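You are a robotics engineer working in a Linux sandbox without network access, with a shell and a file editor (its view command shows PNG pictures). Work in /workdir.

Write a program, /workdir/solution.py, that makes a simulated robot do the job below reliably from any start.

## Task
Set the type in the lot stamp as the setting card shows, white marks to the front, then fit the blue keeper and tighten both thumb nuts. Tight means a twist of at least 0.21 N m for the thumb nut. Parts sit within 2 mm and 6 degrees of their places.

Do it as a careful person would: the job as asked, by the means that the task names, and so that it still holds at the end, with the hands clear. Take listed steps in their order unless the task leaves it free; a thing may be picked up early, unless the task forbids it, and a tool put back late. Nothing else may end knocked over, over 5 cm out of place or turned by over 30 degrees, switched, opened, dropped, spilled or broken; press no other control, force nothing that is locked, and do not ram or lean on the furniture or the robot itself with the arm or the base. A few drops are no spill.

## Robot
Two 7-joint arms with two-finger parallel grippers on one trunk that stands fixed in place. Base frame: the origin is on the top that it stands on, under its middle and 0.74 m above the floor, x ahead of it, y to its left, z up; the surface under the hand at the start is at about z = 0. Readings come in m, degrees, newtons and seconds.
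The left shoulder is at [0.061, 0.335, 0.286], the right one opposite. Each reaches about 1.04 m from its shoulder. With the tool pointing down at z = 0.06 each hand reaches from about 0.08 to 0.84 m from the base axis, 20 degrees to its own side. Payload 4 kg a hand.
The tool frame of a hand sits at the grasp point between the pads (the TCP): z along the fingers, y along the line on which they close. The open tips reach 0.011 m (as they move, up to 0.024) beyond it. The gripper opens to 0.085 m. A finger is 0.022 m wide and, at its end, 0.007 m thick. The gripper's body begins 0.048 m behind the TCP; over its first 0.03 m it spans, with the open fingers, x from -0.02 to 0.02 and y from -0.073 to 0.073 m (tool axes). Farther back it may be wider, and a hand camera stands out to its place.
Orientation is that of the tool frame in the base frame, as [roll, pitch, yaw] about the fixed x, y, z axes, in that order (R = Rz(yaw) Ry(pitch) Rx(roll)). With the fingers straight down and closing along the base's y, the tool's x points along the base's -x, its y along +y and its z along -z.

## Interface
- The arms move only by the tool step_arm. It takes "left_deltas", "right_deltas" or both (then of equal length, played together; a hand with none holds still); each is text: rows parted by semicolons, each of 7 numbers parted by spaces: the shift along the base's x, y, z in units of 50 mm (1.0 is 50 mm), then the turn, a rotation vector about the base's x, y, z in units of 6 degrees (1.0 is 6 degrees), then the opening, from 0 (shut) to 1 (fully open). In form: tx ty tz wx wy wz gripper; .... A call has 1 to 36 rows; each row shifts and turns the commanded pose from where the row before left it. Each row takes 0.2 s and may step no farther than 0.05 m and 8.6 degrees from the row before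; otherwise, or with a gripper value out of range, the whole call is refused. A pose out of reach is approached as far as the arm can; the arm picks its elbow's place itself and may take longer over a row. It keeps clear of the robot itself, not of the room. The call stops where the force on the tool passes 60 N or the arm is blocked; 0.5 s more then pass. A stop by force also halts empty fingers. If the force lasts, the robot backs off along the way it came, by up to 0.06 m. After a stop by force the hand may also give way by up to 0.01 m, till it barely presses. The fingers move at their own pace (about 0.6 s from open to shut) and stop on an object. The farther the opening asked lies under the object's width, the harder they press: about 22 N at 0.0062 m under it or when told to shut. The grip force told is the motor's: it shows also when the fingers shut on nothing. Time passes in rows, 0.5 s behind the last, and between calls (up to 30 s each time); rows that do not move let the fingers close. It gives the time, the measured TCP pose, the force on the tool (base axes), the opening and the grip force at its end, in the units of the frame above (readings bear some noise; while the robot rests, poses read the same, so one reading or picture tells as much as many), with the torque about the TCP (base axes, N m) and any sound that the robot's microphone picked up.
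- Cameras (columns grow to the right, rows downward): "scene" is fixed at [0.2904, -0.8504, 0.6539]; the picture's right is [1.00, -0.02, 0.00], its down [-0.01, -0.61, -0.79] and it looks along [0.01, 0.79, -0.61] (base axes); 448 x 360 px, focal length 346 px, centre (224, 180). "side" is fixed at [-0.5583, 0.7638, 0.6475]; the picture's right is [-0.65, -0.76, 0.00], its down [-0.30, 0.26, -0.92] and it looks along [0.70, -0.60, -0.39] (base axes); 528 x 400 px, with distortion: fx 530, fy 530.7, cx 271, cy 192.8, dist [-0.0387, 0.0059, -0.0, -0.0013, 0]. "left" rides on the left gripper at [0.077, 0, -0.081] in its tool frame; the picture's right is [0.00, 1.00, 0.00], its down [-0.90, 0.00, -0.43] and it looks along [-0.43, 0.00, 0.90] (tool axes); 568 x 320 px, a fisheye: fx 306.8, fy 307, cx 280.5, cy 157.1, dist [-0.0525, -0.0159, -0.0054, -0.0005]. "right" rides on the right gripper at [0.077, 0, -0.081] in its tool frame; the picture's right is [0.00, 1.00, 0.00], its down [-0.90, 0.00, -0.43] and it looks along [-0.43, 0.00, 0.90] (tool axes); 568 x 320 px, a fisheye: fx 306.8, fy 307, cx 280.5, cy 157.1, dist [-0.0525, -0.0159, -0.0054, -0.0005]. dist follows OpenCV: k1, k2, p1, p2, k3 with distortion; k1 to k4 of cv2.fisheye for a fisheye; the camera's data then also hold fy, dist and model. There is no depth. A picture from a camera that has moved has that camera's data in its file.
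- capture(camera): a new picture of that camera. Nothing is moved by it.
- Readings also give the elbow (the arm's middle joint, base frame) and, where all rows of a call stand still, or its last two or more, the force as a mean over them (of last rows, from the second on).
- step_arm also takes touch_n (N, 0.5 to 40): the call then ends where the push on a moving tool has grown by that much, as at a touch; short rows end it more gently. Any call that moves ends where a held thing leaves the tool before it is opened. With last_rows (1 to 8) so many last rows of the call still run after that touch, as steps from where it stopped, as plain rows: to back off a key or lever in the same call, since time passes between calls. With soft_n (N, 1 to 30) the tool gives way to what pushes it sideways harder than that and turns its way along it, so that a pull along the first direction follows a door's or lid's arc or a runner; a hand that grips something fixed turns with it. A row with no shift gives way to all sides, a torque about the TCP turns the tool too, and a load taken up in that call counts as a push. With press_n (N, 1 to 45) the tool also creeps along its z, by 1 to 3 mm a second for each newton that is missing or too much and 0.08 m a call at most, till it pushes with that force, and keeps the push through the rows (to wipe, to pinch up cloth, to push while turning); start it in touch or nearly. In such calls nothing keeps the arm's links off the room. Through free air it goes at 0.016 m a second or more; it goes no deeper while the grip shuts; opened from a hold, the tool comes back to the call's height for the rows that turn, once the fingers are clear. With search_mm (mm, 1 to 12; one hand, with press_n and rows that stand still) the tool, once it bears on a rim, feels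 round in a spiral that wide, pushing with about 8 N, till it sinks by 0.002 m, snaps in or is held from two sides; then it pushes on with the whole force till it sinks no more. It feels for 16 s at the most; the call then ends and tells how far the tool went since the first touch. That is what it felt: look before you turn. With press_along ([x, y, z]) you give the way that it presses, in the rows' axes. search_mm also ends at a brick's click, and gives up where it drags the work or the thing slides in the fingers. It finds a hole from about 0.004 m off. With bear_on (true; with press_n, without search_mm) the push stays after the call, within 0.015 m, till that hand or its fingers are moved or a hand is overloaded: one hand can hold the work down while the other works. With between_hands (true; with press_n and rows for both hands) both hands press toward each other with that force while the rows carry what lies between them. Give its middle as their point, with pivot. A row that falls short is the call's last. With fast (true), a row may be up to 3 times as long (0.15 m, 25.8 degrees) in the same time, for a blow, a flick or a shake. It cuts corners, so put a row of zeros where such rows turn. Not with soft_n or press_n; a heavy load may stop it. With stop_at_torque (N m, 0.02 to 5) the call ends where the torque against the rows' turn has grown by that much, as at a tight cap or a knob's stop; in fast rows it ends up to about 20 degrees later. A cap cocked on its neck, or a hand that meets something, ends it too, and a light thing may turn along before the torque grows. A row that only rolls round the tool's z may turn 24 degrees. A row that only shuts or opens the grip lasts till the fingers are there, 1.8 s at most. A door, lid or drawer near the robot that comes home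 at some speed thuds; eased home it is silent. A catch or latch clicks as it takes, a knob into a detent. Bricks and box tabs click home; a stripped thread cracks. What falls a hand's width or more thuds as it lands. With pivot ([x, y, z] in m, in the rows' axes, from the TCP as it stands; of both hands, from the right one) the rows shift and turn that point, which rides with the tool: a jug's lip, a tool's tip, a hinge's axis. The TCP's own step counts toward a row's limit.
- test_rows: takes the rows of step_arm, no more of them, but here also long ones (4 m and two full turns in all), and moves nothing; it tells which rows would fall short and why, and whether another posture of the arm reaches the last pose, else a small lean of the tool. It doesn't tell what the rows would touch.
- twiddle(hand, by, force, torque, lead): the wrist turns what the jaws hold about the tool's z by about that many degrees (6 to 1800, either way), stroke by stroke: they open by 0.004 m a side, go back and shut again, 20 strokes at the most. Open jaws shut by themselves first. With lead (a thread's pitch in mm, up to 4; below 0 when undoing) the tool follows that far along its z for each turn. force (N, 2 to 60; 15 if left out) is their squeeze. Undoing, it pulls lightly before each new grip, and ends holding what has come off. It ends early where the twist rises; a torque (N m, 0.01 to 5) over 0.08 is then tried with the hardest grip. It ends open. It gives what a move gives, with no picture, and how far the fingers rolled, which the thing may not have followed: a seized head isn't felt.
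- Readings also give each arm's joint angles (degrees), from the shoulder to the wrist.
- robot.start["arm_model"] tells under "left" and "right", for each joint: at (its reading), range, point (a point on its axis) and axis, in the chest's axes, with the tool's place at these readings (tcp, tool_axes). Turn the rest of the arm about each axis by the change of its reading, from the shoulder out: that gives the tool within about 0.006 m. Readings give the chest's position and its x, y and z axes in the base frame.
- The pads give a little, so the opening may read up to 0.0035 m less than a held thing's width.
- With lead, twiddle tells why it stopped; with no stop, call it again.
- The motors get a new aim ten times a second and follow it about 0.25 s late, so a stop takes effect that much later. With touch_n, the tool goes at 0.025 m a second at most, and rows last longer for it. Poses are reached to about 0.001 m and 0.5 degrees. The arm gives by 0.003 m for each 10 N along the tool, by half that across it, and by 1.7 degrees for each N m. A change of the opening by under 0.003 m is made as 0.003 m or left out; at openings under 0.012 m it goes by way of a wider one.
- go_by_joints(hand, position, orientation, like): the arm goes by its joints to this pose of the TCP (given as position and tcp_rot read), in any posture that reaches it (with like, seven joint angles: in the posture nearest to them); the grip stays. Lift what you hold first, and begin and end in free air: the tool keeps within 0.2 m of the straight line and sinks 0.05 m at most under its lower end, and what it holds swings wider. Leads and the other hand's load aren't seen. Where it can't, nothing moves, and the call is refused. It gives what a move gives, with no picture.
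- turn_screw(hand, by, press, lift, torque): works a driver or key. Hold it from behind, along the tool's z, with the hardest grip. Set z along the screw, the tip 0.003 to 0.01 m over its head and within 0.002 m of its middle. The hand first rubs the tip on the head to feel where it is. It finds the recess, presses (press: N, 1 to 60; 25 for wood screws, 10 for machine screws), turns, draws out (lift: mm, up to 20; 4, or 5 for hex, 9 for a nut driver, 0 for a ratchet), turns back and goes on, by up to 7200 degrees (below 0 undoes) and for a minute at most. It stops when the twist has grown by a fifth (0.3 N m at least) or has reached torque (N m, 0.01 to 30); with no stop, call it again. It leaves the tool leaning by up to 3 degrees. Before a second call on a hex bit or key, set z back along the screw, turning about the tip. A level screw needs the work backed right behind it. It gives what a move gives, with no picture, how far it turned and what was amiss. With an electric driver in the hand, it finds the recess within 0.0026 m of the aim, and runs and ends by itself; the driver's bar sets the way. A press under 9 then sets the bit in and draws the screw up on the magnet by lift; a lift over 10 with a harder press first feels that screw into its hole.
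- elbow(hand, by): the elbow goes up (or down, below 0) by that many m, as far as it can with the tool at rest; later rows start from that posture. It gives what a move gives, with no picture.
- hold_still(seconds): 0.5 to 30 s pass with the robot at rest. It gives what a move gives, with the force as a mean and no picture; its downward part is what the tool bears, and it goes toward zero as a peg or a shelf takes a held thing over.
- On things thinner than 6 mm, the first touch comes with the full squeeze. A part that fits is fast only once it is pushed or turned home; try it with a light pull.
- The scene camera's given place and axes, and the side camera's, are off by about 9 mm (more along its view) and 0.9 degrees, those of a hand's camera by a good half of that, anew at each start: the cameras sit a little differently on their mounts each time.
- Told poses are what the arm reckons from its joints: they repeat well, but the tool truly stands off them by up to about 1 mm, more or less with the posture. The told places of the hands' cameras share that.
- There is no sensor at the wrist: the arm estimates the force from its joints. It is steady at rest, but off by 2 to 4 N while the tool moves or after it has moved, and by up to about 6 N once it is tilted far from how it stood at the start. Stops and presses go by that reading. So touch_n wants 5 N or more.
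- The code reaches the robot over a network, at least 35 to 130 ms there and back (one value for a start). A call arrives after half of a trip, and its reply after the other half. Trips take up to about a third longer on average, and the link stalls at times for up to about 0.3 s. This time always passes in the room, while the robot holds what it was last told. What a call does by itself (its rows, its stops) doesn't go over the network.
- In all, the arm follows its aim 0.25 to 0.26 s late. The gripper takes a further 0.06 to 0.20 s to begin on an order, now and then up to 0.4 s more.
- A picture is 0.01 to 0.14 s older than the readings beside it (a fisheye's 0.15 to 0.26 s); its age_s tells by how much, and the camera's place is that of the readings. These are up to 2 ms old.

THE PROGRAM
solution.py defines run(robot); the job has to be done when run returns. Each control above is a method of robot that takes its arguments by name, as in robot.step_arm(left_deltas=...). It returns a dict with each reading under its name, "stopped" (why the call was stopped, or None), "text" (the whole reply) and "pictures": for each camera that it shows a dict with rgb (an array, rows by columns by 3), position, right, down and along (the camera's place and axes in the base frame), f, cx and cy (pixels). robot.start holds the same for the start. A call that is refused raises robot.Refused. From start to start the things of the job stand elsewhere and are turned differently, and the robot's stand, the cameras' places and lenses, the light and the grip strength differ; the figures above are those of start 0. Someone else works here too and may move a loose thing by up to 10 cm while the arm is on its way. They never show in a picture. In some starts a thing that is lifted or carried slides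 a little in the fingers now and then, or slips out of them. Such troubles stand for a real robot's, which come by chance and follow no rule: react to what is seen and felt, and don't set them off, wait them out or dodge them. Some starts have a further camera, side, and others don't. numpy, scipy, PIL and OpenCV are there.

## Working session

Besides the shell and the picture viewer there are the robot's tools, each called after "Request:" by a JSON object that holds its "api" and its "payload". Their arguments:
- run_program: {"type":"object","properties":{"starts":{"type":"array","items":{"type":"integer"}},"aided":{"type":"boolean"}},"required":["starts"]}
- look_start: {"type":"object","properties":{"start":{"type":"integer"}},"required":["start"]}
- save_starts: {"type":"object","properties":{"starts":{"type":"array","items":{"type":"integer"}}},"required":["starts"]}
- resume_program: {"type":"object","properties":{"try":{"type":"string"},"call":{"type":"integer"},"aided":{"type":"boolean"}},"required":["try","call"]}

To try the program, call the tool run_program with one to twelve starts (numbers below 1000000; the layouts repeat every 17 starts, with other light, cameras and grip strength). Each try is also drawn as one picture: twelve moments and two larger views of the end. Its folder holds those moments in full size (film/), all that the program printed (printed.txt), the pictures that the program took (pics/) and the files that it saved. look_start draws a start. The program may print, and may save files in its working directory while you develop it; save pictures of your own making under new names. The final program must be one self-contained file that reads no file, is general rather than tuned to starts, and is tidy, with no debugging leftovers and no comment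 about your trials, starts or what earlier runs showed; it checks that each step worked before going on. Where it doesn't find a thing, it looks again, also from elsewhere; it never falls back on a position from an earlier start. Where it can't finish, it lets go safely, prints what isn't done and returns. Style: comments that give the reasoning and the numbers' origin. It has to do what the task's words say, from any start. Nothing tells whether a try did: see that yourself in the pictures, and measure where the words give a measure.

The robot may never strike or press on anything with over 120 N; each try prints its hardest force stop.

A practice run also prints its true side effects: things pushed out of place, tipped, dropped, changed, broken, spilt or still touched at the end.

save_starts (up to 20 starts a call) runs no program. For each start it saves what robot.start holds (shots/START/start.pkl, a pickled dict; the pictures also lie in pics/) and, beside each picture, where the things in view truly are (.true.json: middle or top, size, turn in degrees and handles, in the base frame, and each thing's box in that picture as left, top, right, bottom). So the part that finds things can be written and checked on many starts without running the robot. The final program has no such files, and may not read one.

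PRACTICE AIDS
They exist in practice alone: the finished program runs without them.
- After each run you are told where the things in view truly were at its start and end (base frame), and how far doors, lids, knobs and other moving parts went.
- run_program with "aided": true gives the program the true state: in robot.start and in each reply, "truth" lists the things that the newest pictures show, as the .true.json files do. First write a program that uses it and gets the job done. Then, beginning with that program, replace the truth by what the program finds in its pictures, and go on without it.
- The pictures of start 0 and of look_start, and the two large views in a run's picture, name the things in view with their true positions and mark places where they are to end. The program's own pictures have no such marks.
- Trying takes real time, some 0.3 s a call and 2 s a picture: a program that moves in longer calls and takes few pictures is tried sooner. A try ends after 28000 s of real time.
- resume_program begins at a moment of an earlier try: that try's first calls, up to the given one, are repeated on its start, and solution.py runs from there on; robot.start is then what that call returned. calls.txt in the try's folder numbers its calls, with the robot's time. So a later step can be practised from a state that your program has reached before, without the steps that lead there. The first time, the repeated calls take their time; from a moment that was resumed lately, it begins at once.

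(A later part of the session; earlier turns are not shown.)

```bash
cd /workdir && cat src/30_arm.py src/40_room.py
```

```text
# --------------------------------------------------------------------------
# One arm: kinematics, routes and moves
# --------------------------------------------------------------------------

JOINT_MARGIN = 4.0      # degrees that a planned way keeps from every joint's end
LOW, HIGH = 0.125, 0.36  # TCP heights: a held part clears the studs; the hand clears the card
CROSSING_GAP = 0.015    # what the hand and its load keep from everything while crossing


def pointing_down(position, like):
    """The tool at position, fingers straight down and closing the same way as in like."""
    yaw = np.degrees(np.arctan2(like[1, 1], like[0, 1])) + 90
    return flat(*position[:2], yaw, position[2]) @ DOWN


class Arm:
    def __init__(self, room, name):
        self.room, self.name = room, name
        start = room.robot.start
        model = start["arm_model"][name]
        chest = pose(start["chest position"], np.array(start["chest axes"]).T)
        self.zero = np.radians(model["at"])
        self.limits = np.radians(model["range"])
        # Near a straight wrist, joints 5 and 7 flip round and end at their stops.
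        self.limits[5, 0] = np.radians(8)
        self.pivots = carry(chest, model["point"])
        self.axes = np.array(model["axis"]) @ chest[:3, :3].T
        self.axes /= norm(self.axes, axis=1, keepdims=True)
        self.rest_tool = chest @ pose(model["tcp"], np.array(model["tool_axes"]).T)
        self.foot = self.pivots[0] * (1, 1, 0)

        self.mount = inverse(self.tool) @ camera_pose(start["pictures"][name])
        self.mount_error = np.eye(4)
        self.mount_doubt = 0.008    # how far the fingers may be from their place in a picture
        self.aim = self.tool        # the commanded pose
        self.fixes = 1              # how many readings that is a mean of
        self.grip = FULL_OPENING    # the opening last asked for
        self.load = None            # the part that it holds,
        self.hold = None            # and that part's frame in the tool's
        self.way_back = []          # from where it has stepped aside to
        self.dead_ends = []         # poses to which it has found no way
        self.calibrated = None      # whether its camera's true place was found, once tried

    def reading(self, what):
        return self.room.readings[f"{self.name}_{what}"]

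    @property
    def tool(self):
        angles = Rotation.from_euler("xyz", self.reading("tcp_rot"), degrees=True)
        return pose(self.reading("position"), angles.as_matrix())

    @property
    def joints(self):
        return np.radians(self.reading("joint angles"))

    @property
    def opening(self):
        return self.reading("grip_width")

    # ---- kinematics

    def forward(self, joints):
        """The tool's pose, the Jacobian and the joints' places."""
        frame, pivots, axes = np.eye(4), [], []
        for pivot, axis, angle in zip(self.pivots, self.axes, joints - self.zero):
            pivots.append(frame[:3, :3] @ pivot + frame[:3, 3])
            axes.append(frame[:3, :3] @ axis)
            rotation = rotation_of(axis * angle)
            frame = frame @ pose(pivot - rotation @ pivot, rotation)
        tool, pivots, axes = frame @ self.rest_tool, np.array(pivots), np.array(axes)
        return tool, np.vstack([np.cross(axes, tool[:3, 3] - pivots).T, axes.T]), pivots

    def follow(self, joints, path):
        """Joint angles along a path. The arm's controller takes the least joint motion for
        each step, and so does this; None if it loses the path."""
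        trace, start = [], self.forward(joints)[0]
        for end in path:
            for goal in between(start, end, 0.05, 15):
                for _ in range(6):
                    tool, jacobian, _ = self.forward(joints)
                    error = np.concatenate(difference(tool, goal))
                    if norm(error) < 0.001:
                        break
                    joints = joints + jacobian.T @ np.linalg.solve(
                        jacobian @ jacobian.T + 1e-4 * np.eye(6), error)
                else:
                    return None
                trace.append(joints)
            start = end
        return np.array(trace)

    def margin(self, trace):
        """The least room, in degrees, that any joint has along a trace."""
        if trace is None:
            return -np.inf
        links = np.array([self.forward(joints)[2][2:6] for joints in trace[::-3]])
        # 0.06 m: the links' radius and a little.
        if min((wall.distance(links).min() for wall in self.room.walls), default=1) < 0.06:
            return -np.inf
        # The elbow's stretched end leaves the arm stiff and slow, so it counts half.
        low, high = trace - self.limits[:, 0], self.limits[:, 1] - trace
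        low[:, 3] /= 2
        return np.degrees(min(low.min(), high.min()))

    def posture(self, path):
        """Joint angles for a path's first pose from which the arm can follow the rest,
        elbow up if that will do; None if there are none."""
        wrist = carry(path[0], (0, 0, -0.31))
        shoulder = self.pivots[1]
        # The wrist's centre is 0.31 m behind the TCP; the links are 0.42 and 0.31 m long.
        for goal in path:
            if not 0.24 < norm(carry(goal, (0, 0, -0.31)) - shoulder) < 0.735:
                return None
        bearing = np.arctan2(*(wrist - shoulder)[1::-1])
        best, best_margin = None, JOINT_MARGIN
        for swivel in (0, -35, 35, -70, 70):
            seed = np.radians([0, 30, swivel, 90, 0, 60, 0.0])
            place = self.forward(seed)[2][5] - shoulder
            seed[0] = (bearing - np.arctan2(place[1], place[0])) * self.axes[0, 2]
            # Roll the hand first, so that the other joints need not help with that.
            tool = self.forward(seed)[0]
            seed[6] = difference(tool, path[0])[1] @ self.forward(seed)[1][3:, 6]
            trace = self.follow(seed, path[:1])
            if trace is None:
                continue
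            joints = (trace[-1] + np.pi) % (2 * np.pi) - np.pi
            margin = self.margin(self.follow(joints, path))
            if margin > best_margin:
                best, best_margin = joints, margin
            if best_margin > 10:
                break
        return best

    # ---- routes

    def clearance(self, poses, opening=None, ignore=(), loaded=True):
        """The least distance between the hand, at these poses, and the room's things."""
        points = hand_points(round(self.opening if opening is None else opening, 3))
        if self.load is not None and loaded:
            points = np.vstack([points, carry(self.hold, self.load.shape.points[::3])])
        return self.room.clearance(np.array([carry(p, points) for p in poses]), ignore)

    def crossings(self, start, end):
        """Ways from one raised pose to another: turning either way round, on an arc about the
        arm's foot (which keeps the reach even) or straight, tilted or held upright."""
        closing = [np.degrees(np.arctan2(p[1, 1], p[0, 1])) for p in (start, end)]
        short = (closing[1] - closing[0] + 180) % 360 - 180
        upright = [pointing_down(p[:3, 3], p) for p in (start, end)]
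        for (first, last), arc, yaw in itertools.product(
                ((start, end), upright), (True, False), (short, short - np.copysign(360, short))):
            move, spin = difference(first, pose(last[:3, 3], turn(Z, -yaw)[:3, :3] @ last[:3, :3]))
            a, b = (complex(*(p[:2, 3] - self.foot[:2])) for p in (first, last))
            count = int(max(norm(move) / 0.04, abs(yaw) / 20, np.degrees(norm(spin)) / 15)) + 1
            way = [first]
            for share in np.arange(1, count + 1) / count:
                step = advance(first, move * share, spin * share)
                step[:3, :3] = turn(Z, yaw * share)[:3, :3] @ step[:3, :3]
                if arc:
                    spot = (abs(a) + (abs(b) - abs(a)) * share) * np.exp(
                        1j * (np.angle(a) + np.angle(b / a) * share))
                    step[:2, 3] = self.foot[:2] + (spot.real, spot.imag)
                way.append(step)
            yield [start, *way, end]

    def route(self, target, onward, margin=JOINT_MARGIN):
        """A way up, across and down to target, from which the onward poses can follow."""
        here, tested = self.tool, 0
        for height in (LOW, 0.16, 0.22, HIGH):
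            up, over = (at_height(p, max(height, p[2, 3])) for p in (here, target))
            # Next to the trunk the way's ends are themselves closer than the usual gap.
            gap = np.clip(self.clearance([up, over]) - 0.002, 0.003, CROSSING_GAP)
            for way in self.crossings(up, over):
                if self.clearance(way) < gap:
                    continue
                trace = self.follow(self.joints, way + [target, *onward])
                # The first steps only leave the place where the arm already is.
                if trace is None or self.margin(trace[min(3, len(trace) - 1):]) < margin:
                    continue
                if self.passes(way + [target, *onward]):
                    return way + [target]
                tested += 1
                if tested == 5:
                    return None
        return None

    def passes(self, path):
        """Whether the robot itself finds the whole path in reach and clear of its own parts."""
        ends = path[:1] + path[1:-6][::len(path) // 26 + 1] + path[1:][-6:]
        return "fall short" not in self.room.ask("test_rows", **self.text(self.steps(ends)))["text"]

    def travel(self, target, onward=()):
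        """Go to target over the things on the bench, by way of a new posture if need be."""
        self.claim(target[:3, 3])
        way = self.route(target, onward)
        for remedy in (self.come_back, self.lift_elbow, lambda: self.new_posture(target, onward)):
            if way is None and remedy():
                way = self.route(target, onward)
        if way is None:
            self.dead_ends.append(target)
            raise Trouble(f"the {self.name} arm finds no way to {target[:3, 3].round(3)}")
        self.way_back = []
        self.go(way, stride=0.025 if self.load else 0.045)

    def claim(self, *spots):
        """Have the other arm leave room for this one to go to these spots."""
        self.room.worker = self
        for other in self.room.arms:
            if other is not self:
                other.make_way(self, [self.tool[:3, 3], *spots])

    def lift_elbow(self):
        """The elbow drifts sideways from move to move; tells whether it had to be set up."""
        raised, swivel = np.degrees(self.joints[1:3])
        # With the upper arm near upright there is no telling which way is up for the elbow.
        if raised < 20 or not 25 < abs(swivel) < 120:
            return False
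        self.call("elbow", by=0.3)
        return True

    def come_back(self):
        """Retrace the way by which the arm stepped aside; tells whether there was one."""
        way, self.way_back = self.way_back, []
        if way:
            self.claim(*(step[:3, 3] for step in way[::3]))
            self.go(way, stride=0.045, strict=False)
        return bool(way)

    def new_posture(self, target, onward):
        """Take up the posture that suits target; tells whether that could be done. It is only
        done high over the middle of the bench, where the wide swing meets nothing."""
        way = carry(self.room.chase.frame, (0, -0.12, 0)) - self.foot
        hub = self.foot + 0.42 * way / norm(way) + HIGH * Z
        goal = pointing_down(hub, target)
        joints = self.posture([target, *onward])
        if joints is None:
            return False
        trace = self.follow(joints, next(self.crossings(at_height(target, LOW), goal)))
        if trace is None:
            return False
        self.claim(hub, target[:3, 3])
        ways = (self.route(pointing_down(hub, turn(Z, change) @ self.tool), (), margin)
                for margin in (JOINT_MARGIN, -15) for change in (0, 45, -45, 90, -90, 180))
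        way = next(filter(None, ways), None)
        if way is None:
            return False
        self.go(way, stride=0.03, strict=False)
        if norm(self.tool[:3, 3] - hub) > 0.08:
            return False
        like = np.clip(trace[-1], self.limits[:, 0] + 0.1, self.limits[:, 1] - 0.1)
        angles = Rotation.from_matrix(goal[:3, :3]).as_euler("xyz", degrees=True)
        try:
            return not self.call("go_by_joints", position=hub.tolist(), orientation=angles.tolist(),
                                 like=np.degrees(like).tolist())["stopped"]
        except Trouble:
            return False

    def make_way(self, worker, spots):
        """Swing aside, high up, if the other arm needs room to reach these spots."""
        spots = [*spots, *carry(self.room.chase.frame, [(x, 0, 0) for x in STUDS])]
        lane = np.vstack([np.linspace(worker.foot, spot, 12) for spot in spots])[:, :2]

        def gap(place):
            # Each hand reaches out up to 0.11 m with its camera; 0.34 m leaves plenty.
            return min(norm(lane - place[:2], axis=1).min(), 0.34)

        here = self.tool
        if gap(here[:3, 3]) > 0.28 and here[2, 3] > LOW:
            return
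        bearing = np.degrees(np.arctan2(*(here[:3, 3] - self.foot)[1::-1]))
        # At 0.4 m the upper arm stays off the upright, where joints 1 and 3 trade places.
        places = [(carry(flat(*self.foot[:2], angle), (radius, 0, HIGH)), angle - bearing, radius)
                  for angle in range(-120, 121, 15) for radius in (0.4, 0.28)]
        places.sort(key=lambda place: (-gap(place[0]), -place[2], abs(place[1])))
        for place, swing, _ in places:
            if gap(place) < gap(here[:3, 3]) + 0.03 and here[2, 3] > HIGH - 0.05:
                return
            for change in (swing, swing + 90, swing - 90):
                target = pointing_down(place, turn(Z, change) @ here)
                way = self.clearance([target]) > 0.03 and self.route(target, ())
                if way:
                    self.way_back = way[-2::-1] + self.way_back
                    self.go(way, stride=0.045)
                    return

    # ---- moves

    def steps(self, poses):
        return [np.concatenate(difference(a, b)) for a, b in zip([self.aim, *poses], poses)]

    def text(self, steps):
        """Steps (shift, rotation vector) as the argument that step_arm takes."""
        rows = [[*step[:3] / 0.05, *np.degrees(step[3:]) / 6, self.grip / FULL_OPENING]
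                for step in steps]
        return {f"{self.name}_deltas": ";".join(" ".join(f"{v:.5f}" for v in r) for r in rows)}

    def call(self, control, **arguments):
        """One of the robot's own routines; where it leaves the commanded pose is not told."""
        reply = self.room.ask(control, hand=self.name, **arguments)
        self.aim, self.fixes = self.tool, 1
        return reply

    def play(self, steps, **options):
        """Send steps; gives the reason if the robot stopped them.

        Rows count from the commanded pose, round which the joints stick and slip by 0.3 mm.
        So that pose is kept by dead reckoning and as a running mean over the readings."""
        for first in range(0, len(steps), 36):
            batch = steps[first:first + 36]
            stopped = self.room.ask("step_arm", **self.text(batch), **options)["stopped"]
            for step in batch:
                self.aim = advance(self.aim, step[:3], step[3:])
            move, spin = difference(self.aim, self.tool)
            if stopped or norm(move) > 0.0015 or norm(spin) > 0.02:
                self.fixes = 0
            if np.any(batch) or not self.fixes:
                self.fixes = min(self.fixes + 1, 5)
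                self.aim = advance(self.aim, move / self.fixes, spin / self.fixes)
            if stopped:
                return stopped
        return None

    def line(self, path, stride, swing=8):
        """Steps along straight lines through the poses of path."""
        return self.steps([step for start, end in zip([self.aim, *path], path)
                           for step in between(start, end, stride, swing)])

    def go(self, path, stride=0.02, strict=True):
        """Through the poses of path, in free air."""
        # A reading taken under load is off by the arm's give, and so is the move after it.
        for way in (path, path[-1:]):
            stopped = self.play(self.line(way, stride))
            move, spin = difference(self.tool, path[-1])
            if stopped or norm(move) < 0.002 and norm(spin) < 0.03:
                break
        if stopped or strict and (norm(move) > 0.004 or norm(spin) > 0.04):
            raise Trouble(f"the {self.name} arm did not arrive: {stopped or 'it fell short'}")

    def feel(self, path, force, stride=0.002):
        """Through the poses of path till the push has grown by force; tells whether it did.
        The stop comes 0.25 s late, which at 2 mm a row adds another 8 N."""
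        return self.play(self.line(path, stride, 2), touch_n=force) is not None

        self.grip = opening
        self.play([np.zeros(6)] * 3)

    def look(self):
        """A picture at rest: the fisheye's are up to 0.26 s old."""
        self.room.ask("hold_still", seconds=0.6)
        picture = self.room.ask("capture", camera=self.name)["pictures"][self.name]
        return View(picture, self, self.opening)


# --------------------------------------------------------------------------
# What is known of the bench
# --------------------------------------------------------------------------

class Room:
    def __init__(self, robot):
        self.robot, self.readings = robot, dict(robot.start)
        self.walls = []         # tall things that the arm's links must miss too
        self.things = []        # the parts on the bench
        self.chase = None
        self.fitted = {}        # the parts that are in the stamp, with their frames in its frame
        self.overview = []      # pictures from high up
        self.worker = None      # the arm that moved last
        self.arms = [Arm(self, "left"), Arm(self, "right")]
        # The camera mast with its bracket, and the columns that the arms stand on.
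        self.trunk = Thing(Shape(
            [block(0.10, 0.21, 0.045, 0.115)],
            [(0, 0, 0.052, 0, 0.1), (0, 0, 0.035, 0, 0.8)]
            + [(*arm.foot[:2], 0.052, 0, 0.29) for arm in self.arms]), np.eye(4))

    def ask(self, control, **arguments):
        """Call the robot and keep its newest readings."""
        try:
            reply = getattr(self.robot, control)(**arguments)
        except self.robot.Refused as refusal:
            raise Trouble(f"{control} was refused: {refusal}") from None
        self.readings.update(reply)
        return reply

    def move_chase(self, frame):
        """The chase stands loose, and what is fitted goes with it."""
        self.chase.frame = frame
        for part, local in self.fitted.items():
            part.frame = frame @ local

    @property
    def obstacles(self):
        return [self.trunk, *self.walls, *self.things]

    def clearance(self, points, ignore=()):
        """The least distance of the points from the bench and what stands on it."""
        points = points.reshape(-1, 3)
        # The bench is level and flat, so a millimetre and a half over it is as good as five.
        lowest = points[:, 2].min()
        least = lowest + 0.0036 if lowest > 0.0014 else 0.0
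        least = min(least, self.trunk.distance(points).min() - 0.012)
        for wall in self.walls:
            least = min(least, wall.distance(points).min() - 0.003)
        low = points[points[:, 2] < STUD_TOP + 0.04]
        for thing in self.things:
            near = low[norm(low[:, :2] - thing.middle[:2], axis=1) < thing.shape.radius + 0.04]
            if len(near) and thing not in ignore:
                least = min(least, thing.distance(near).min())
        return least
```

```bash
cd /workdir && cat src/50_survey.py src/60_grasp.py
```

```text
# --------------------------------------------------------------------------
# Looking round
# --------------------------------------------------------------------------

FRONT, LEFT, RIGHT, BACK = -90, 180, 0, 90      # sides of the chase, as yaws in its frame
# From 0.44 m a picture takes in about 1 m along the bench and 0.4 m across it. The first
# four of these points (chase's frame) cover the bench; the rest see behind things.
STATIONS = [(0, 0.12), (-0.25, -0.08), (0, -0.2), (0.3, -0.08),
            (0.35, 0.12), (-0.35, 0.12), (0.4, -0.25), (-0.4, -0.25)]
WALL = 0.33     # the bench's back wall is 0.36 m behind the chase's middle


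def observe(room, point, distance, sides=(FRONT, RIGHT, LEFT, BACK), tilts=(20, 5), arms=None):
    """A picture of a point from that far off, with the camera on the first of these sides
    of the hand that an arm can manage; None if none can."""
    for arm in arms or sorted(room.arms, key=lambda arm: (not arm.calibrated, arm is not room.worker)):
        for side, tilt in itertools.product(sides, tilts):
            attitude = turn(Z, heading(room.chase.frame) + side) @ DOWN @ turn(Y, tilt)
            # Aim 6 degrees off the picture's middle, away from the fingers.
            camera = attitude @ arm.mount @ turn(X, 6)
            tool = shift(*(point - camera[:3, 3] - distance * camera[:3, 2])) @ attitude
            if (tool[2, 3] < LOW - 0.02 or arm.clearance([tool], FULL_OPENING) < CROSSING_GAP
                    or arm.posture([tool]) is None):
                continue
            try:
                arm.grip = arm.grip if arm.load else FULL_OPENING
                arm.travel(tool)
            except Trouble:
                continue
            return arm.look()
    return None


def look_down(room, point, sides=(FRONT, RIGHT, LEFT, BACK)):
    view = observe(room, point * (1, 1, 0), 0.44, sides)
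    room.overview += [view] if view else []


def search(room, what, finder, stations=STATIONS[4:] + STATIONS):
    """What finder makes of the overview; while that is nothing, add to the overview."""
    for index, station in enumerate([*stations, None]):
        found = finder(room.overview) if room.overview else None
        if found:
            return found
        if station is not None:
            sides = (FRONT, RIGHT, LEFT, BACK) if index < 4 else (RIGHT, LEFT, BACK, FRONT)
            look_down(room, carry(room.chase.frame, (*station, 0)), sides)
    raise Trouble(f"cannot find {what}")


def find_chase(room):
    """Till the chase is found nothing is known of the room, so the hands look from over
    their own places: raised, then tilted and turned about the wrist."""
    for arm in room.arms:
        arm.go([at_height(arm.tool, max(HIGH, arm.tool[2, 3]))], stride=0.04, strict=False)
    views = {arm: [] for arm in room.arms}
    for step in (np.eye(4), turn(Y, 25), turn(Y, -25) @ turn(Z, 60), turn(Z, -120)):
        for arm in room.arms:
            arm.go([arm.tool @ shift(z=-0.31) @ step @ shift(z=0.31)], stride=0.04, strict=False)
            views[arm].append(arm.look())
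            # The whole chase gives a contrast over 0.8, parts of the card up to 0.6.
            for contrast, frame in find_bars(views[arm], GREY, (0.280, 0.056), CHASE_TOP)[:1]:
                if contrast > 0.75:
                    # Its front is the side that faces the robot.
                    frame = frame @ turn(Z, 180 * (frame[:3, 1] @ frame[:3, 3] < 0))
                    room.chase = Thing(CHASE, frame, "chase")
                    room.things.append(room.chase)
                    return
    raise Trouble("cannot find the chase")


def find_card(room):
    """By the strip of paper along its lower edge, which has the mat in front of it."""
    yaws = [heading(room.chase.frame) + change for change in range(-30, 31, 2)]

    def finder(views):
        bars = find_bars(views, GREY, (0.420, 0.024), 0.006, yaws, open_back=True)
        return [frame for contrast, frame in bars if contrast > 0.78]

    frame = search(room, "the setting card", finder)[0] @ shift(y=-0.012) @ CARD_STANCE
    frame, _ = fit(CARD, frame, room.overview, loose(0.01, 0.01, 0.01, 1, 1, 1), (6, 4, 2))
    return Thing(CARD, frame, "card")


def chase_guesses(room, views):
    """Where the chase was thought to be and, if the views show its grey top, where that is."""
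    bars = find_bars(views, GREY, (0.280, 0.056), CHASE_TOP)
    frames = [frame for contrast, frame in bars[:1] if contrast > 0.6 - 0.3 * bool(room.fitted)]
    return [room.chase.frame] + [aligned(frame, room.chase.frame) for frame in frames]


def aligned(frame, other):
    """The frame of a thing that looks the same from both ends, turned the way of another."""
    return frame @ turn(Z, 180 * (frame[:3, 0] @ other[:3, 0] < 0))


def calibrate_camera(room, arm):
    """From views of the chase from three sides, once for each arm that is needed."""
    if arm.calibrated is not None:
        return
    views = [view for view in room.overview if view.arm is arm and not room.fitted]
    point = carry(room.chase.frame, (0, 0, CHASE_TOP))
    for near in (0.22, 0.25):
        for side, distance in ((LEFT, near + 0.04), (FRONT, near), (RIGHT, near)):
            looks = (observe(room, point, distance + more, (side,), (0, 15), [arm])
                     for more in (0, 0.08))
            views += itertools.islice(filter(None, looks), 1)
        if len(views) < 2:
            continue
        frame, support = calibrate(arm, chase_guesses(room, views)[-1], views, list(room.fitted))
        if support > 0.6:
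            if not any(other.calibrated for other in room.arms):
                room.move_chase(frame)
            arm.calibrated, arm.mount_doubt = True, 0.0012
            return
        arm.mount_error = np.eye(4)
    arm.calibrated = False
    raise Trouble(f"the {arm.name} camera's pictures do not fit the chase")


def read_card(room, card):
    """The sign for each pocket, from the card's row "from the front"; None for a spacer."""
    middle = carry(card.frame, (0, FRONT_ROW + 0.04, 0))
    for distance, tilts in ((0.30, (-15, 0)), (0.36, (0, 15)), (0.42, (-10, 15))):
        view = observe(room, middle, distance, (FRONT,), tilts)
        if view is None:
            continue
        frame, support = fit(CARD, card.frame, [view], loose(0.01, 0.01, 0.01, 2, 2, 2),
                             (8, 5, 3, 1.5))
        ends = [(x, FRONT_ROW + y, 0) for x in CELLS for y in (-0.018, 0.018)]
        if support > 0.7 and view.sees(carry(frame, ends)).all():
            card.frame = frame
            return [card_glyph(view, frame @ shift(x, FRONT_ROW)) for x in CELLS]
    raise Trouble("cannot read the setting card")


def find_holders(room):
    """Add the wooden holders that the overview shows and that are not yet known."""
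    holders = []
    for contrast, frame in find_bars(room.overview, WOOD, (0.206, 0.040), HOLDER_TOP):
        known = any(thing.shape is HOLDER and apart(thing.frame, frame) < 0.05
                    for thing in room.things)
        # A holder with its type gives over 0.65, a wooden bench's edge about 0.4.
        if contrast > 0.55 and not known:
            frame, _ = fit(HOLDER, aligned(frame, room.chase.frame), room.overview,
                           loose(0.005, 0.005, yaw=2), (4, 2, 1.5))
            holders.append(Thing(HOLDER, frame, "holder"))
    room.things += holders
    return holders


def type_in(room, holder):
    """The pieces that stand in a holder, each with the pictures that show it."""
    point = carry(holder.frame, (0, 0, 0.035))
    # A slanting view from the front shows the marks, a steep one the faces.
    looks = [observe(room, point, 0.19, (FRONT,), (-25, -12)),
             observe(room, point, 0.21, (FRONT, RIGHT, LEFT), (12, 0))]
    views = list(filter(None, looks)) or room.overview
    pieces = []
    for x in HOLDER_SEATS:
        frame = holder.frame @ shift(x, 0, HOLDER_FLOOR)
        core = carry(frame, [(a, b, 0.032) for a in (-0.003, 0.003) for b in (-0.003, 0.003)])
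        if np.mean([view.paint(core, view.shows(GREY)) for view in views]) > 0:
            frame, _ = fit(TYPE, frame, views, loose(0.002, 0.002, yaw=2), others=[holder])
            pieces.append(Thing(TYPE, frame, "piece of type"))
    room.things += pieces
    return [(piece, views) for piece in pieces]


def find_type(room, glyphs):
    """The piece of type for each of the signs: the best pairing over all the pieces."""
    pieces = []

    def finder(_):
        for holder in find_holders(room):
            pieces.extend(type_in(room, holder))
        if len(pieces) < len(glyphs):
            return None
        scores = np.array([[[resemblance(glyph, piece.frame @ turn(Z, way), views)
                             for way in (0, 180)] for piece, views in pieces] for glyph in glyphs])
        signs, chosen = linear_sum_assignment(scores.max(2), maximize=True)
        if scores.max(2)[signs, chosen].min() < 0.5:
            return None
        for sign, index in zip(signs, chosen):
            piece = pieces[index][0]
            piece.glyph = glyphs[sign]
            piece.frame = piece.frame @ turn(Z, 180 * scores[sign, index].argmax())
        return [pieces[index][0] for index in chosen]

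    return search(room, "all the type that the card asks for", finder)


def find_keeper(room, stations=STATIONS[4:] + STATIONS):
    def finder(views):
        # Its slot shows the mat, so the whole keeper gives a contrast of only 0.67.
        for contrast, frame in find_bars(views, BLUE, (0.276, KEEPER_WIDTH), KEEPER_THICK)[:1]:
            frame, support = fit(KEEPER, frame, views, loose(0.005, 0.005, yaw=3), (4, 2, 1.5))
            if contrast > 0.5 and support > 0.5:
                return [frame]
        return None

    return search(room, "the keeper", finder, stations)[0]


def sightings(room, views, colour, known):
    """Places of small patches of a colour on the mat that none of the known things explains,
    the most closely seen first."""
    found = []
    for view in views:
        mask = view.shows(colour) > 0
        ground = view.on_level(np.column_stack([columns, rows]), 0)
        for thing in [room.trunk, *room.walls, *known]:
            hidden = thing.hides(view.eye, ground, 0.004)
            mask[rows[hidden], columns[hidden]] = False
        _, labels, stats, centres = cv2.connectedComponentsWithStats(mask.astype(np.uint8))
        for label, point in list(enumerate(view.on_level(centres, 0.012)))[1:]:
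            distance = norm(point - view.eye)
            # A part shows 3 to 10 square centimetres, less when partly hidden.
            if not 1e-4 < stats[label, 4] * (distance / view.focal[0]) ** 2 < 22e-4:
                continue
            patch = (labels == label).astype(np.uint8)
            ring = cv2.dilate(patch, np.ones((13, 13))) > cv2.dilate(patch, np.ones((5, 5)))
            if (np.abs(view.tint[ring]) < 0.07).mean() > 0.2:
                found.append((distance, point))
    return [point for _, point in sorted(found, key=lambda entry: entry[0])]


def study(room, shapes, point, colour):
    """The part at a point, from close pictures of two or more sides, and those pictures."""
    others = [thing for thing in room.obstacles if thing.distance(point) < 0.15]
    views, thing, support = [], None, 0
    for distance, side in itertools.product((0.22, 0.32), (RIGHT, FRONT, LEFT, BACK)):
        view = observe(room, point, distance, (side,), (0, 15, -15, 35))
        if view is None or not view.sees(point[None] + 0.004 * Z, others).all():
            continue
        views.append(view)
        if len(views) > 1:
            thing, support = recognise(shapes, point, 0, views, colour, others)
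            # A part that leans on something takes a third view.
            if len(views) == 4 or support > 0.7 and (lean(thing.frame) < 1 or len(views) == 3):
                break
    return (thing if support > 0.55 else None), views


def find_brass(room, spacers, nuts):
    """Add the brass parts that lie about, till there are so many spacers and nuts."""
    tried = []

    def finder(views):
        while True:
            brass = [thing for thing in room.things if thing.shape in (SPACER, NUT)]
            places = [point for point in sightings(room, views, BRASS, brass)
                      if all(norm(point - other) > 0.015 for other in tried)]
            kinds = [thing.shape for thing in brass]
            if kinds.count(SPACER) >= spacers and kinds.count(NUT) >= nuts:
                return brass
            if not places:
                return None
            tried.append(places[0])
            thing, _ = study(room, (SPACER, NUT), places[0], BRASS)
            if thing and all(norm(thing.middle - other.middle) > 0.01 for other in brass):
                thing.name = "thumb nut" if thing.shape is NUT else "spacer"
                room.things.append(thing)

    return search(room, "the spacers and the thumb nuts", finder)


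def survey(room):
    """Find everything. Gives the parts in the order of their fitting: the row, keeper, nuts."""
    find_chase(room)
    chase = room.chase.frame
    wall = Thing(Shape([((-2, WALL, 0), (2, 1, 2))]), chase, "wall")
    # Till the card is found, keep above its 0.27 m wherever it may stand.
    room.walls = [wall, Thing(Shape([((-0.45, 0.08, 0), (0.45, WALL, 0.28))]), chase)]
    main = room.worker = min(room.arms, key=lambda arm: norm(arm.foot - carry(chase, 0.05 * X)))
    for station in STATIONS[:4]:
        look_down(room, carry(chase, (*station, 0)))
    card = find_card(room)
    room.walls = [wall, card]

    calibrate_camera(room, main)
    glyphs = read_card(room, card)
    keeper = Thing(KEEPER, find_keeper(room), "keeper")
    room.things.append(keeper)
    pieces = find_type(room, [glyph for glyph in glyphs if glyph is not None])
    brass = find_brass(room, len(glyphs) - len(pieces), len(STUDS))
    spacers, nuts = ([part for part in brass if part.shape is shape] for shape in (SPACER, NUT))
    row = [(spacers if glyph is None else pieces).pop(0) for glyph in glyphs]
    return [*row, keeper, *nuts[:len(STUDS)]]


# --------------------------------------------------------------------------
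# Ways to hold a part, and the choice between them
# --------------------------------------------------------------------------

PAD_HALF = 0.011        # half a finger's width
SLACK = 0.009           # how much wider than the part the jaws come down
TIP_GAP = 0.0016        # between fingertips and bench: the tool is within 1 mm of its reading
CHANGE_OF_HANDS = 2.0   # what it costs to call in the other arm; 10 degrees of lean cost 1


Grasp = collections.namedtuple("Grasp", "tool width")    # the tool's pose in the part's frame


def grasp_at(x, z, tilt, width, side=0.0):
    """The grasp with the fingertips' middle at (x, 0, z) of the part's frame, turned by side
    about the part's z. A positive tilt, about the closing line, raises the camera."""
    tips = turn(Z, side) @ shift(x, 0, z) @ DOWN @ turn(Y, tilt)
    return Grasp(tips @ shift(z=-tip_reach(width)), width)


def kept_above(grasp, frame, level):
    """The grasp, drawn back till the fingertips' corners are above level with the part there."""
    tool = frame @ grasp.tool
    corners = [(x, y, tip_reach(grasp.width)) for x in (-PAD_HALF, PAD_HALF)
               for y in (-grasp.width / 2 - 0.012, grasp.width / 2 + 0.012)]
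    short = max(level - carry(tool, corners)[:, 2].min(), 0)
    return Grasp(inverse(frame) @ drawn_back(tool, short), grasp.width)


def setting_grasps(shape):
    """Grasps with which a part can be put in its final place."""
    if shape is NUT:
        # By its upper half: with the nut home, the turning fingers pass 3 mm over the type.
        return [grasp_at(0, 0.008, 0, NUT_WIDTH)]
    if shape is KEEPER:
        return [kept_above(grasp_at(0, 0, tilt, KEEPER_WIDTH), np.eye(4), TIP_GAP)
                for tilt in (0, -10, -20)]
    # Across the row, the camera over the pockets still empty. The fingers end 2.4 mm above
    # the chase and 2 mm short of the neighbour's shank, whose face is 10 mm from the middle.
    grasps = []
    for tilt in (0, -8, 8, -16, 16):
        x = PAD_HALF * (np.cos(np.radians(tilt)) + np.tan(np.radians(max(tilt, 0)))) - 0.008
        grasps.append(kept_above(grasp_at(x, 0, tilt, SHANK[1]), np.eye(4), 0.015))
    return grasps


def moving_grasps(part):
    """Grasps with which a part can be taken from where it is and stood upright on the bench."""
    if part.shape is NUT:
        grasps = [grasp_at(0, 0.003, tilt, NUT_WIDTH, side)
                  for side in range(0, 360, 30) for tilt in (0, -15, 15, -30, 30, 45)]
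    elif part.shape is KEEPER:
        grasps = [grasp_at(x, 0, tilt, KEEPER_WIDTH, side) for side in (0, 180)
                  for x in (0, -0.025, 0.025) for tilt in (0, -10, 10, -20, 20)]
    else:
        # The tips reach 4 mm past a point on the shank's axis. The camera would touch the
        # bench at a tilt of 40 degrees one way, the wrist at 70 degrees the other way.
        grasps = [grasp_at(0.004 * np.sin(np.radians(tilt)),
                           height - 0.004 * np.cos(np.radians(tilt)),
                           tilt, SHANK[side % 180 == 0], side)
                  for side in (0, 90, 180, 270) for height in (0.017, 0.023)
                  for tilt in (0, -15, 15, -30, 30, 45, 60)]
    return [kept_above(kept_above(grasp, np.eye(4), TIP_GAP), part.frame, TIP_GAP)
            for grasp in grasps if slant(part.frame @ grasp.tool) < 66]


def likenesses(shape):
    """The turns that leave a part looking the same."""
    if shape is TYPE:
        return [np.eye(4)]
    return [turn(Z, angle) for angle in range(0, 360, 30 if shape is NUT else 180)]


def slant(tool):
    return 180 - lean(tool)


def drawn_back(tool, height):
    """The tool raised by height, within the plane of its pads."""
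    up = Z - tool[2, 1] * tool[:3, 1]
    return pose(up * height / up[2]) @ tool


def overhead(tool):
    return drawn_back(tool, max(LOW - tool[2, 3], 0.04))


class Move:
    """One arm takes a part with a grasp and puts it down at goal."""

    def __init__(self, arm, part, grasp, goal):
        self.arm, self.part, self.grasp, self.goal = arm, part, grasp, goal
        self.pick, self.place = part.frame @ grasp.tool, goal @ grasp.tool
        self.cost = ((slant(self.pick) + slant(self.place)) / 20
                     + CHANGE_OF_HANDS * ((arm is not arm.room.worker) + (not arm.calibrated)))

    def room_at(self, tool):
        """What the open hand keeps from other things on its way down to a pose."""
        way = [drawn_back(tool, height) for height in (0, 0.01, 0.025, 0.045, 0.07)]
        return self.arm.clearance(way, self.grasp.width + SLACK, [self.part], loaded=False)

    def in_reach(self, tool):
        path = [overhead(tool), tool]
        return (self.arm.calibrated is not False
                and not any(np.allclose(end, path[0], atol=0.01) for end in self.arm.dead_ends)
                and self.arm.posture(path) is not None)


def direct_moves(room, part, goal):
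    """Moves that take a part straight to its goal, the easiest first."""
    if lean(part.frame) > 10:
        return
    yield from workable([Move(arm, part, Grasp(same @ tool, width), goal @ inverse(same))
                         for arm in room.arms for tool, width in setting_grasps(part.shape)
                         for same in likenesses(part.shape)])


def workable(moves):
    """Those of the moves that have room and are in reach; ample room goes before ease."""
    rooms, reaches = {}, {}

    def known(table, test, move, tool):
        key = (move.arm.name, move.grasp.width, tool.round(5).tobytes())
        if key not in table:
            table[key] = test(move, tool)
        return table[key]

    for move in moves:
        gap = known(rooms, Move.room_at, move, move.pick)
        move.cost += np.inf if gap < 0.001 else 2 * max(0, 1 - gap / 0.005)
    for move in sorted((m for m in moves if m.cost < np.inf), key=lambda m: m.cost):
        if (known(reaches, Move.in_reach, move, move.pick)
                and known(rooms, Move.room_at, move, move.place) > 0.001
                and known(reaches, Move.in_reach, move, move.place)):
            yield move


def free_spots(room, part):
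    """Upright poses on the bench in front of the chase, with room for the hand all round."""
    spots = []
    for x, y in itertools.product(np.arange(-0.2, 0.21, 0.04), np.arange(-0.24, -0.07, 0.02)):
        spot = at_height(room.chase.frame @ shift(x, y), 0)
        points = carry(spot, part.shape.corners) * (1, 1, 0) + 0.004 * Z
        gap = min(thing.distance(points).min() for thing in room.obstacles if thing is not part)
        reach = [norm(spot[:3, 3] - arm.foot) for arm in room.arms]
        # With the tool upright an arm works best from 0.3 to 0.6 m off its foot.
        awkward = sum(max(0.3 - r, r - 0.6, 0) for r in reach)
        if gap > 0.015:
            spots.append((20 * max(0.045 - gap, 0) + 3 * awkward + apart(spot, part.frame), spot))
    return [spot for _, spot in sorted(spots, key=lambda entry: entry[0])]


def detours(room, part):
    """Moves that stand a part upright on a free spot, for a better grasp from there."""
    sides = (0, 180) if part.shape is KEEPER else (0, 90, 180, 270)
    for spot in free_spots(room, part)[:3]:
        yield from workable([Move(arm, part, grasp, spot @ turn(Z, side)) for side in sides
                             for grasp in moving_grasps(part) for arm in room.arms])
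```

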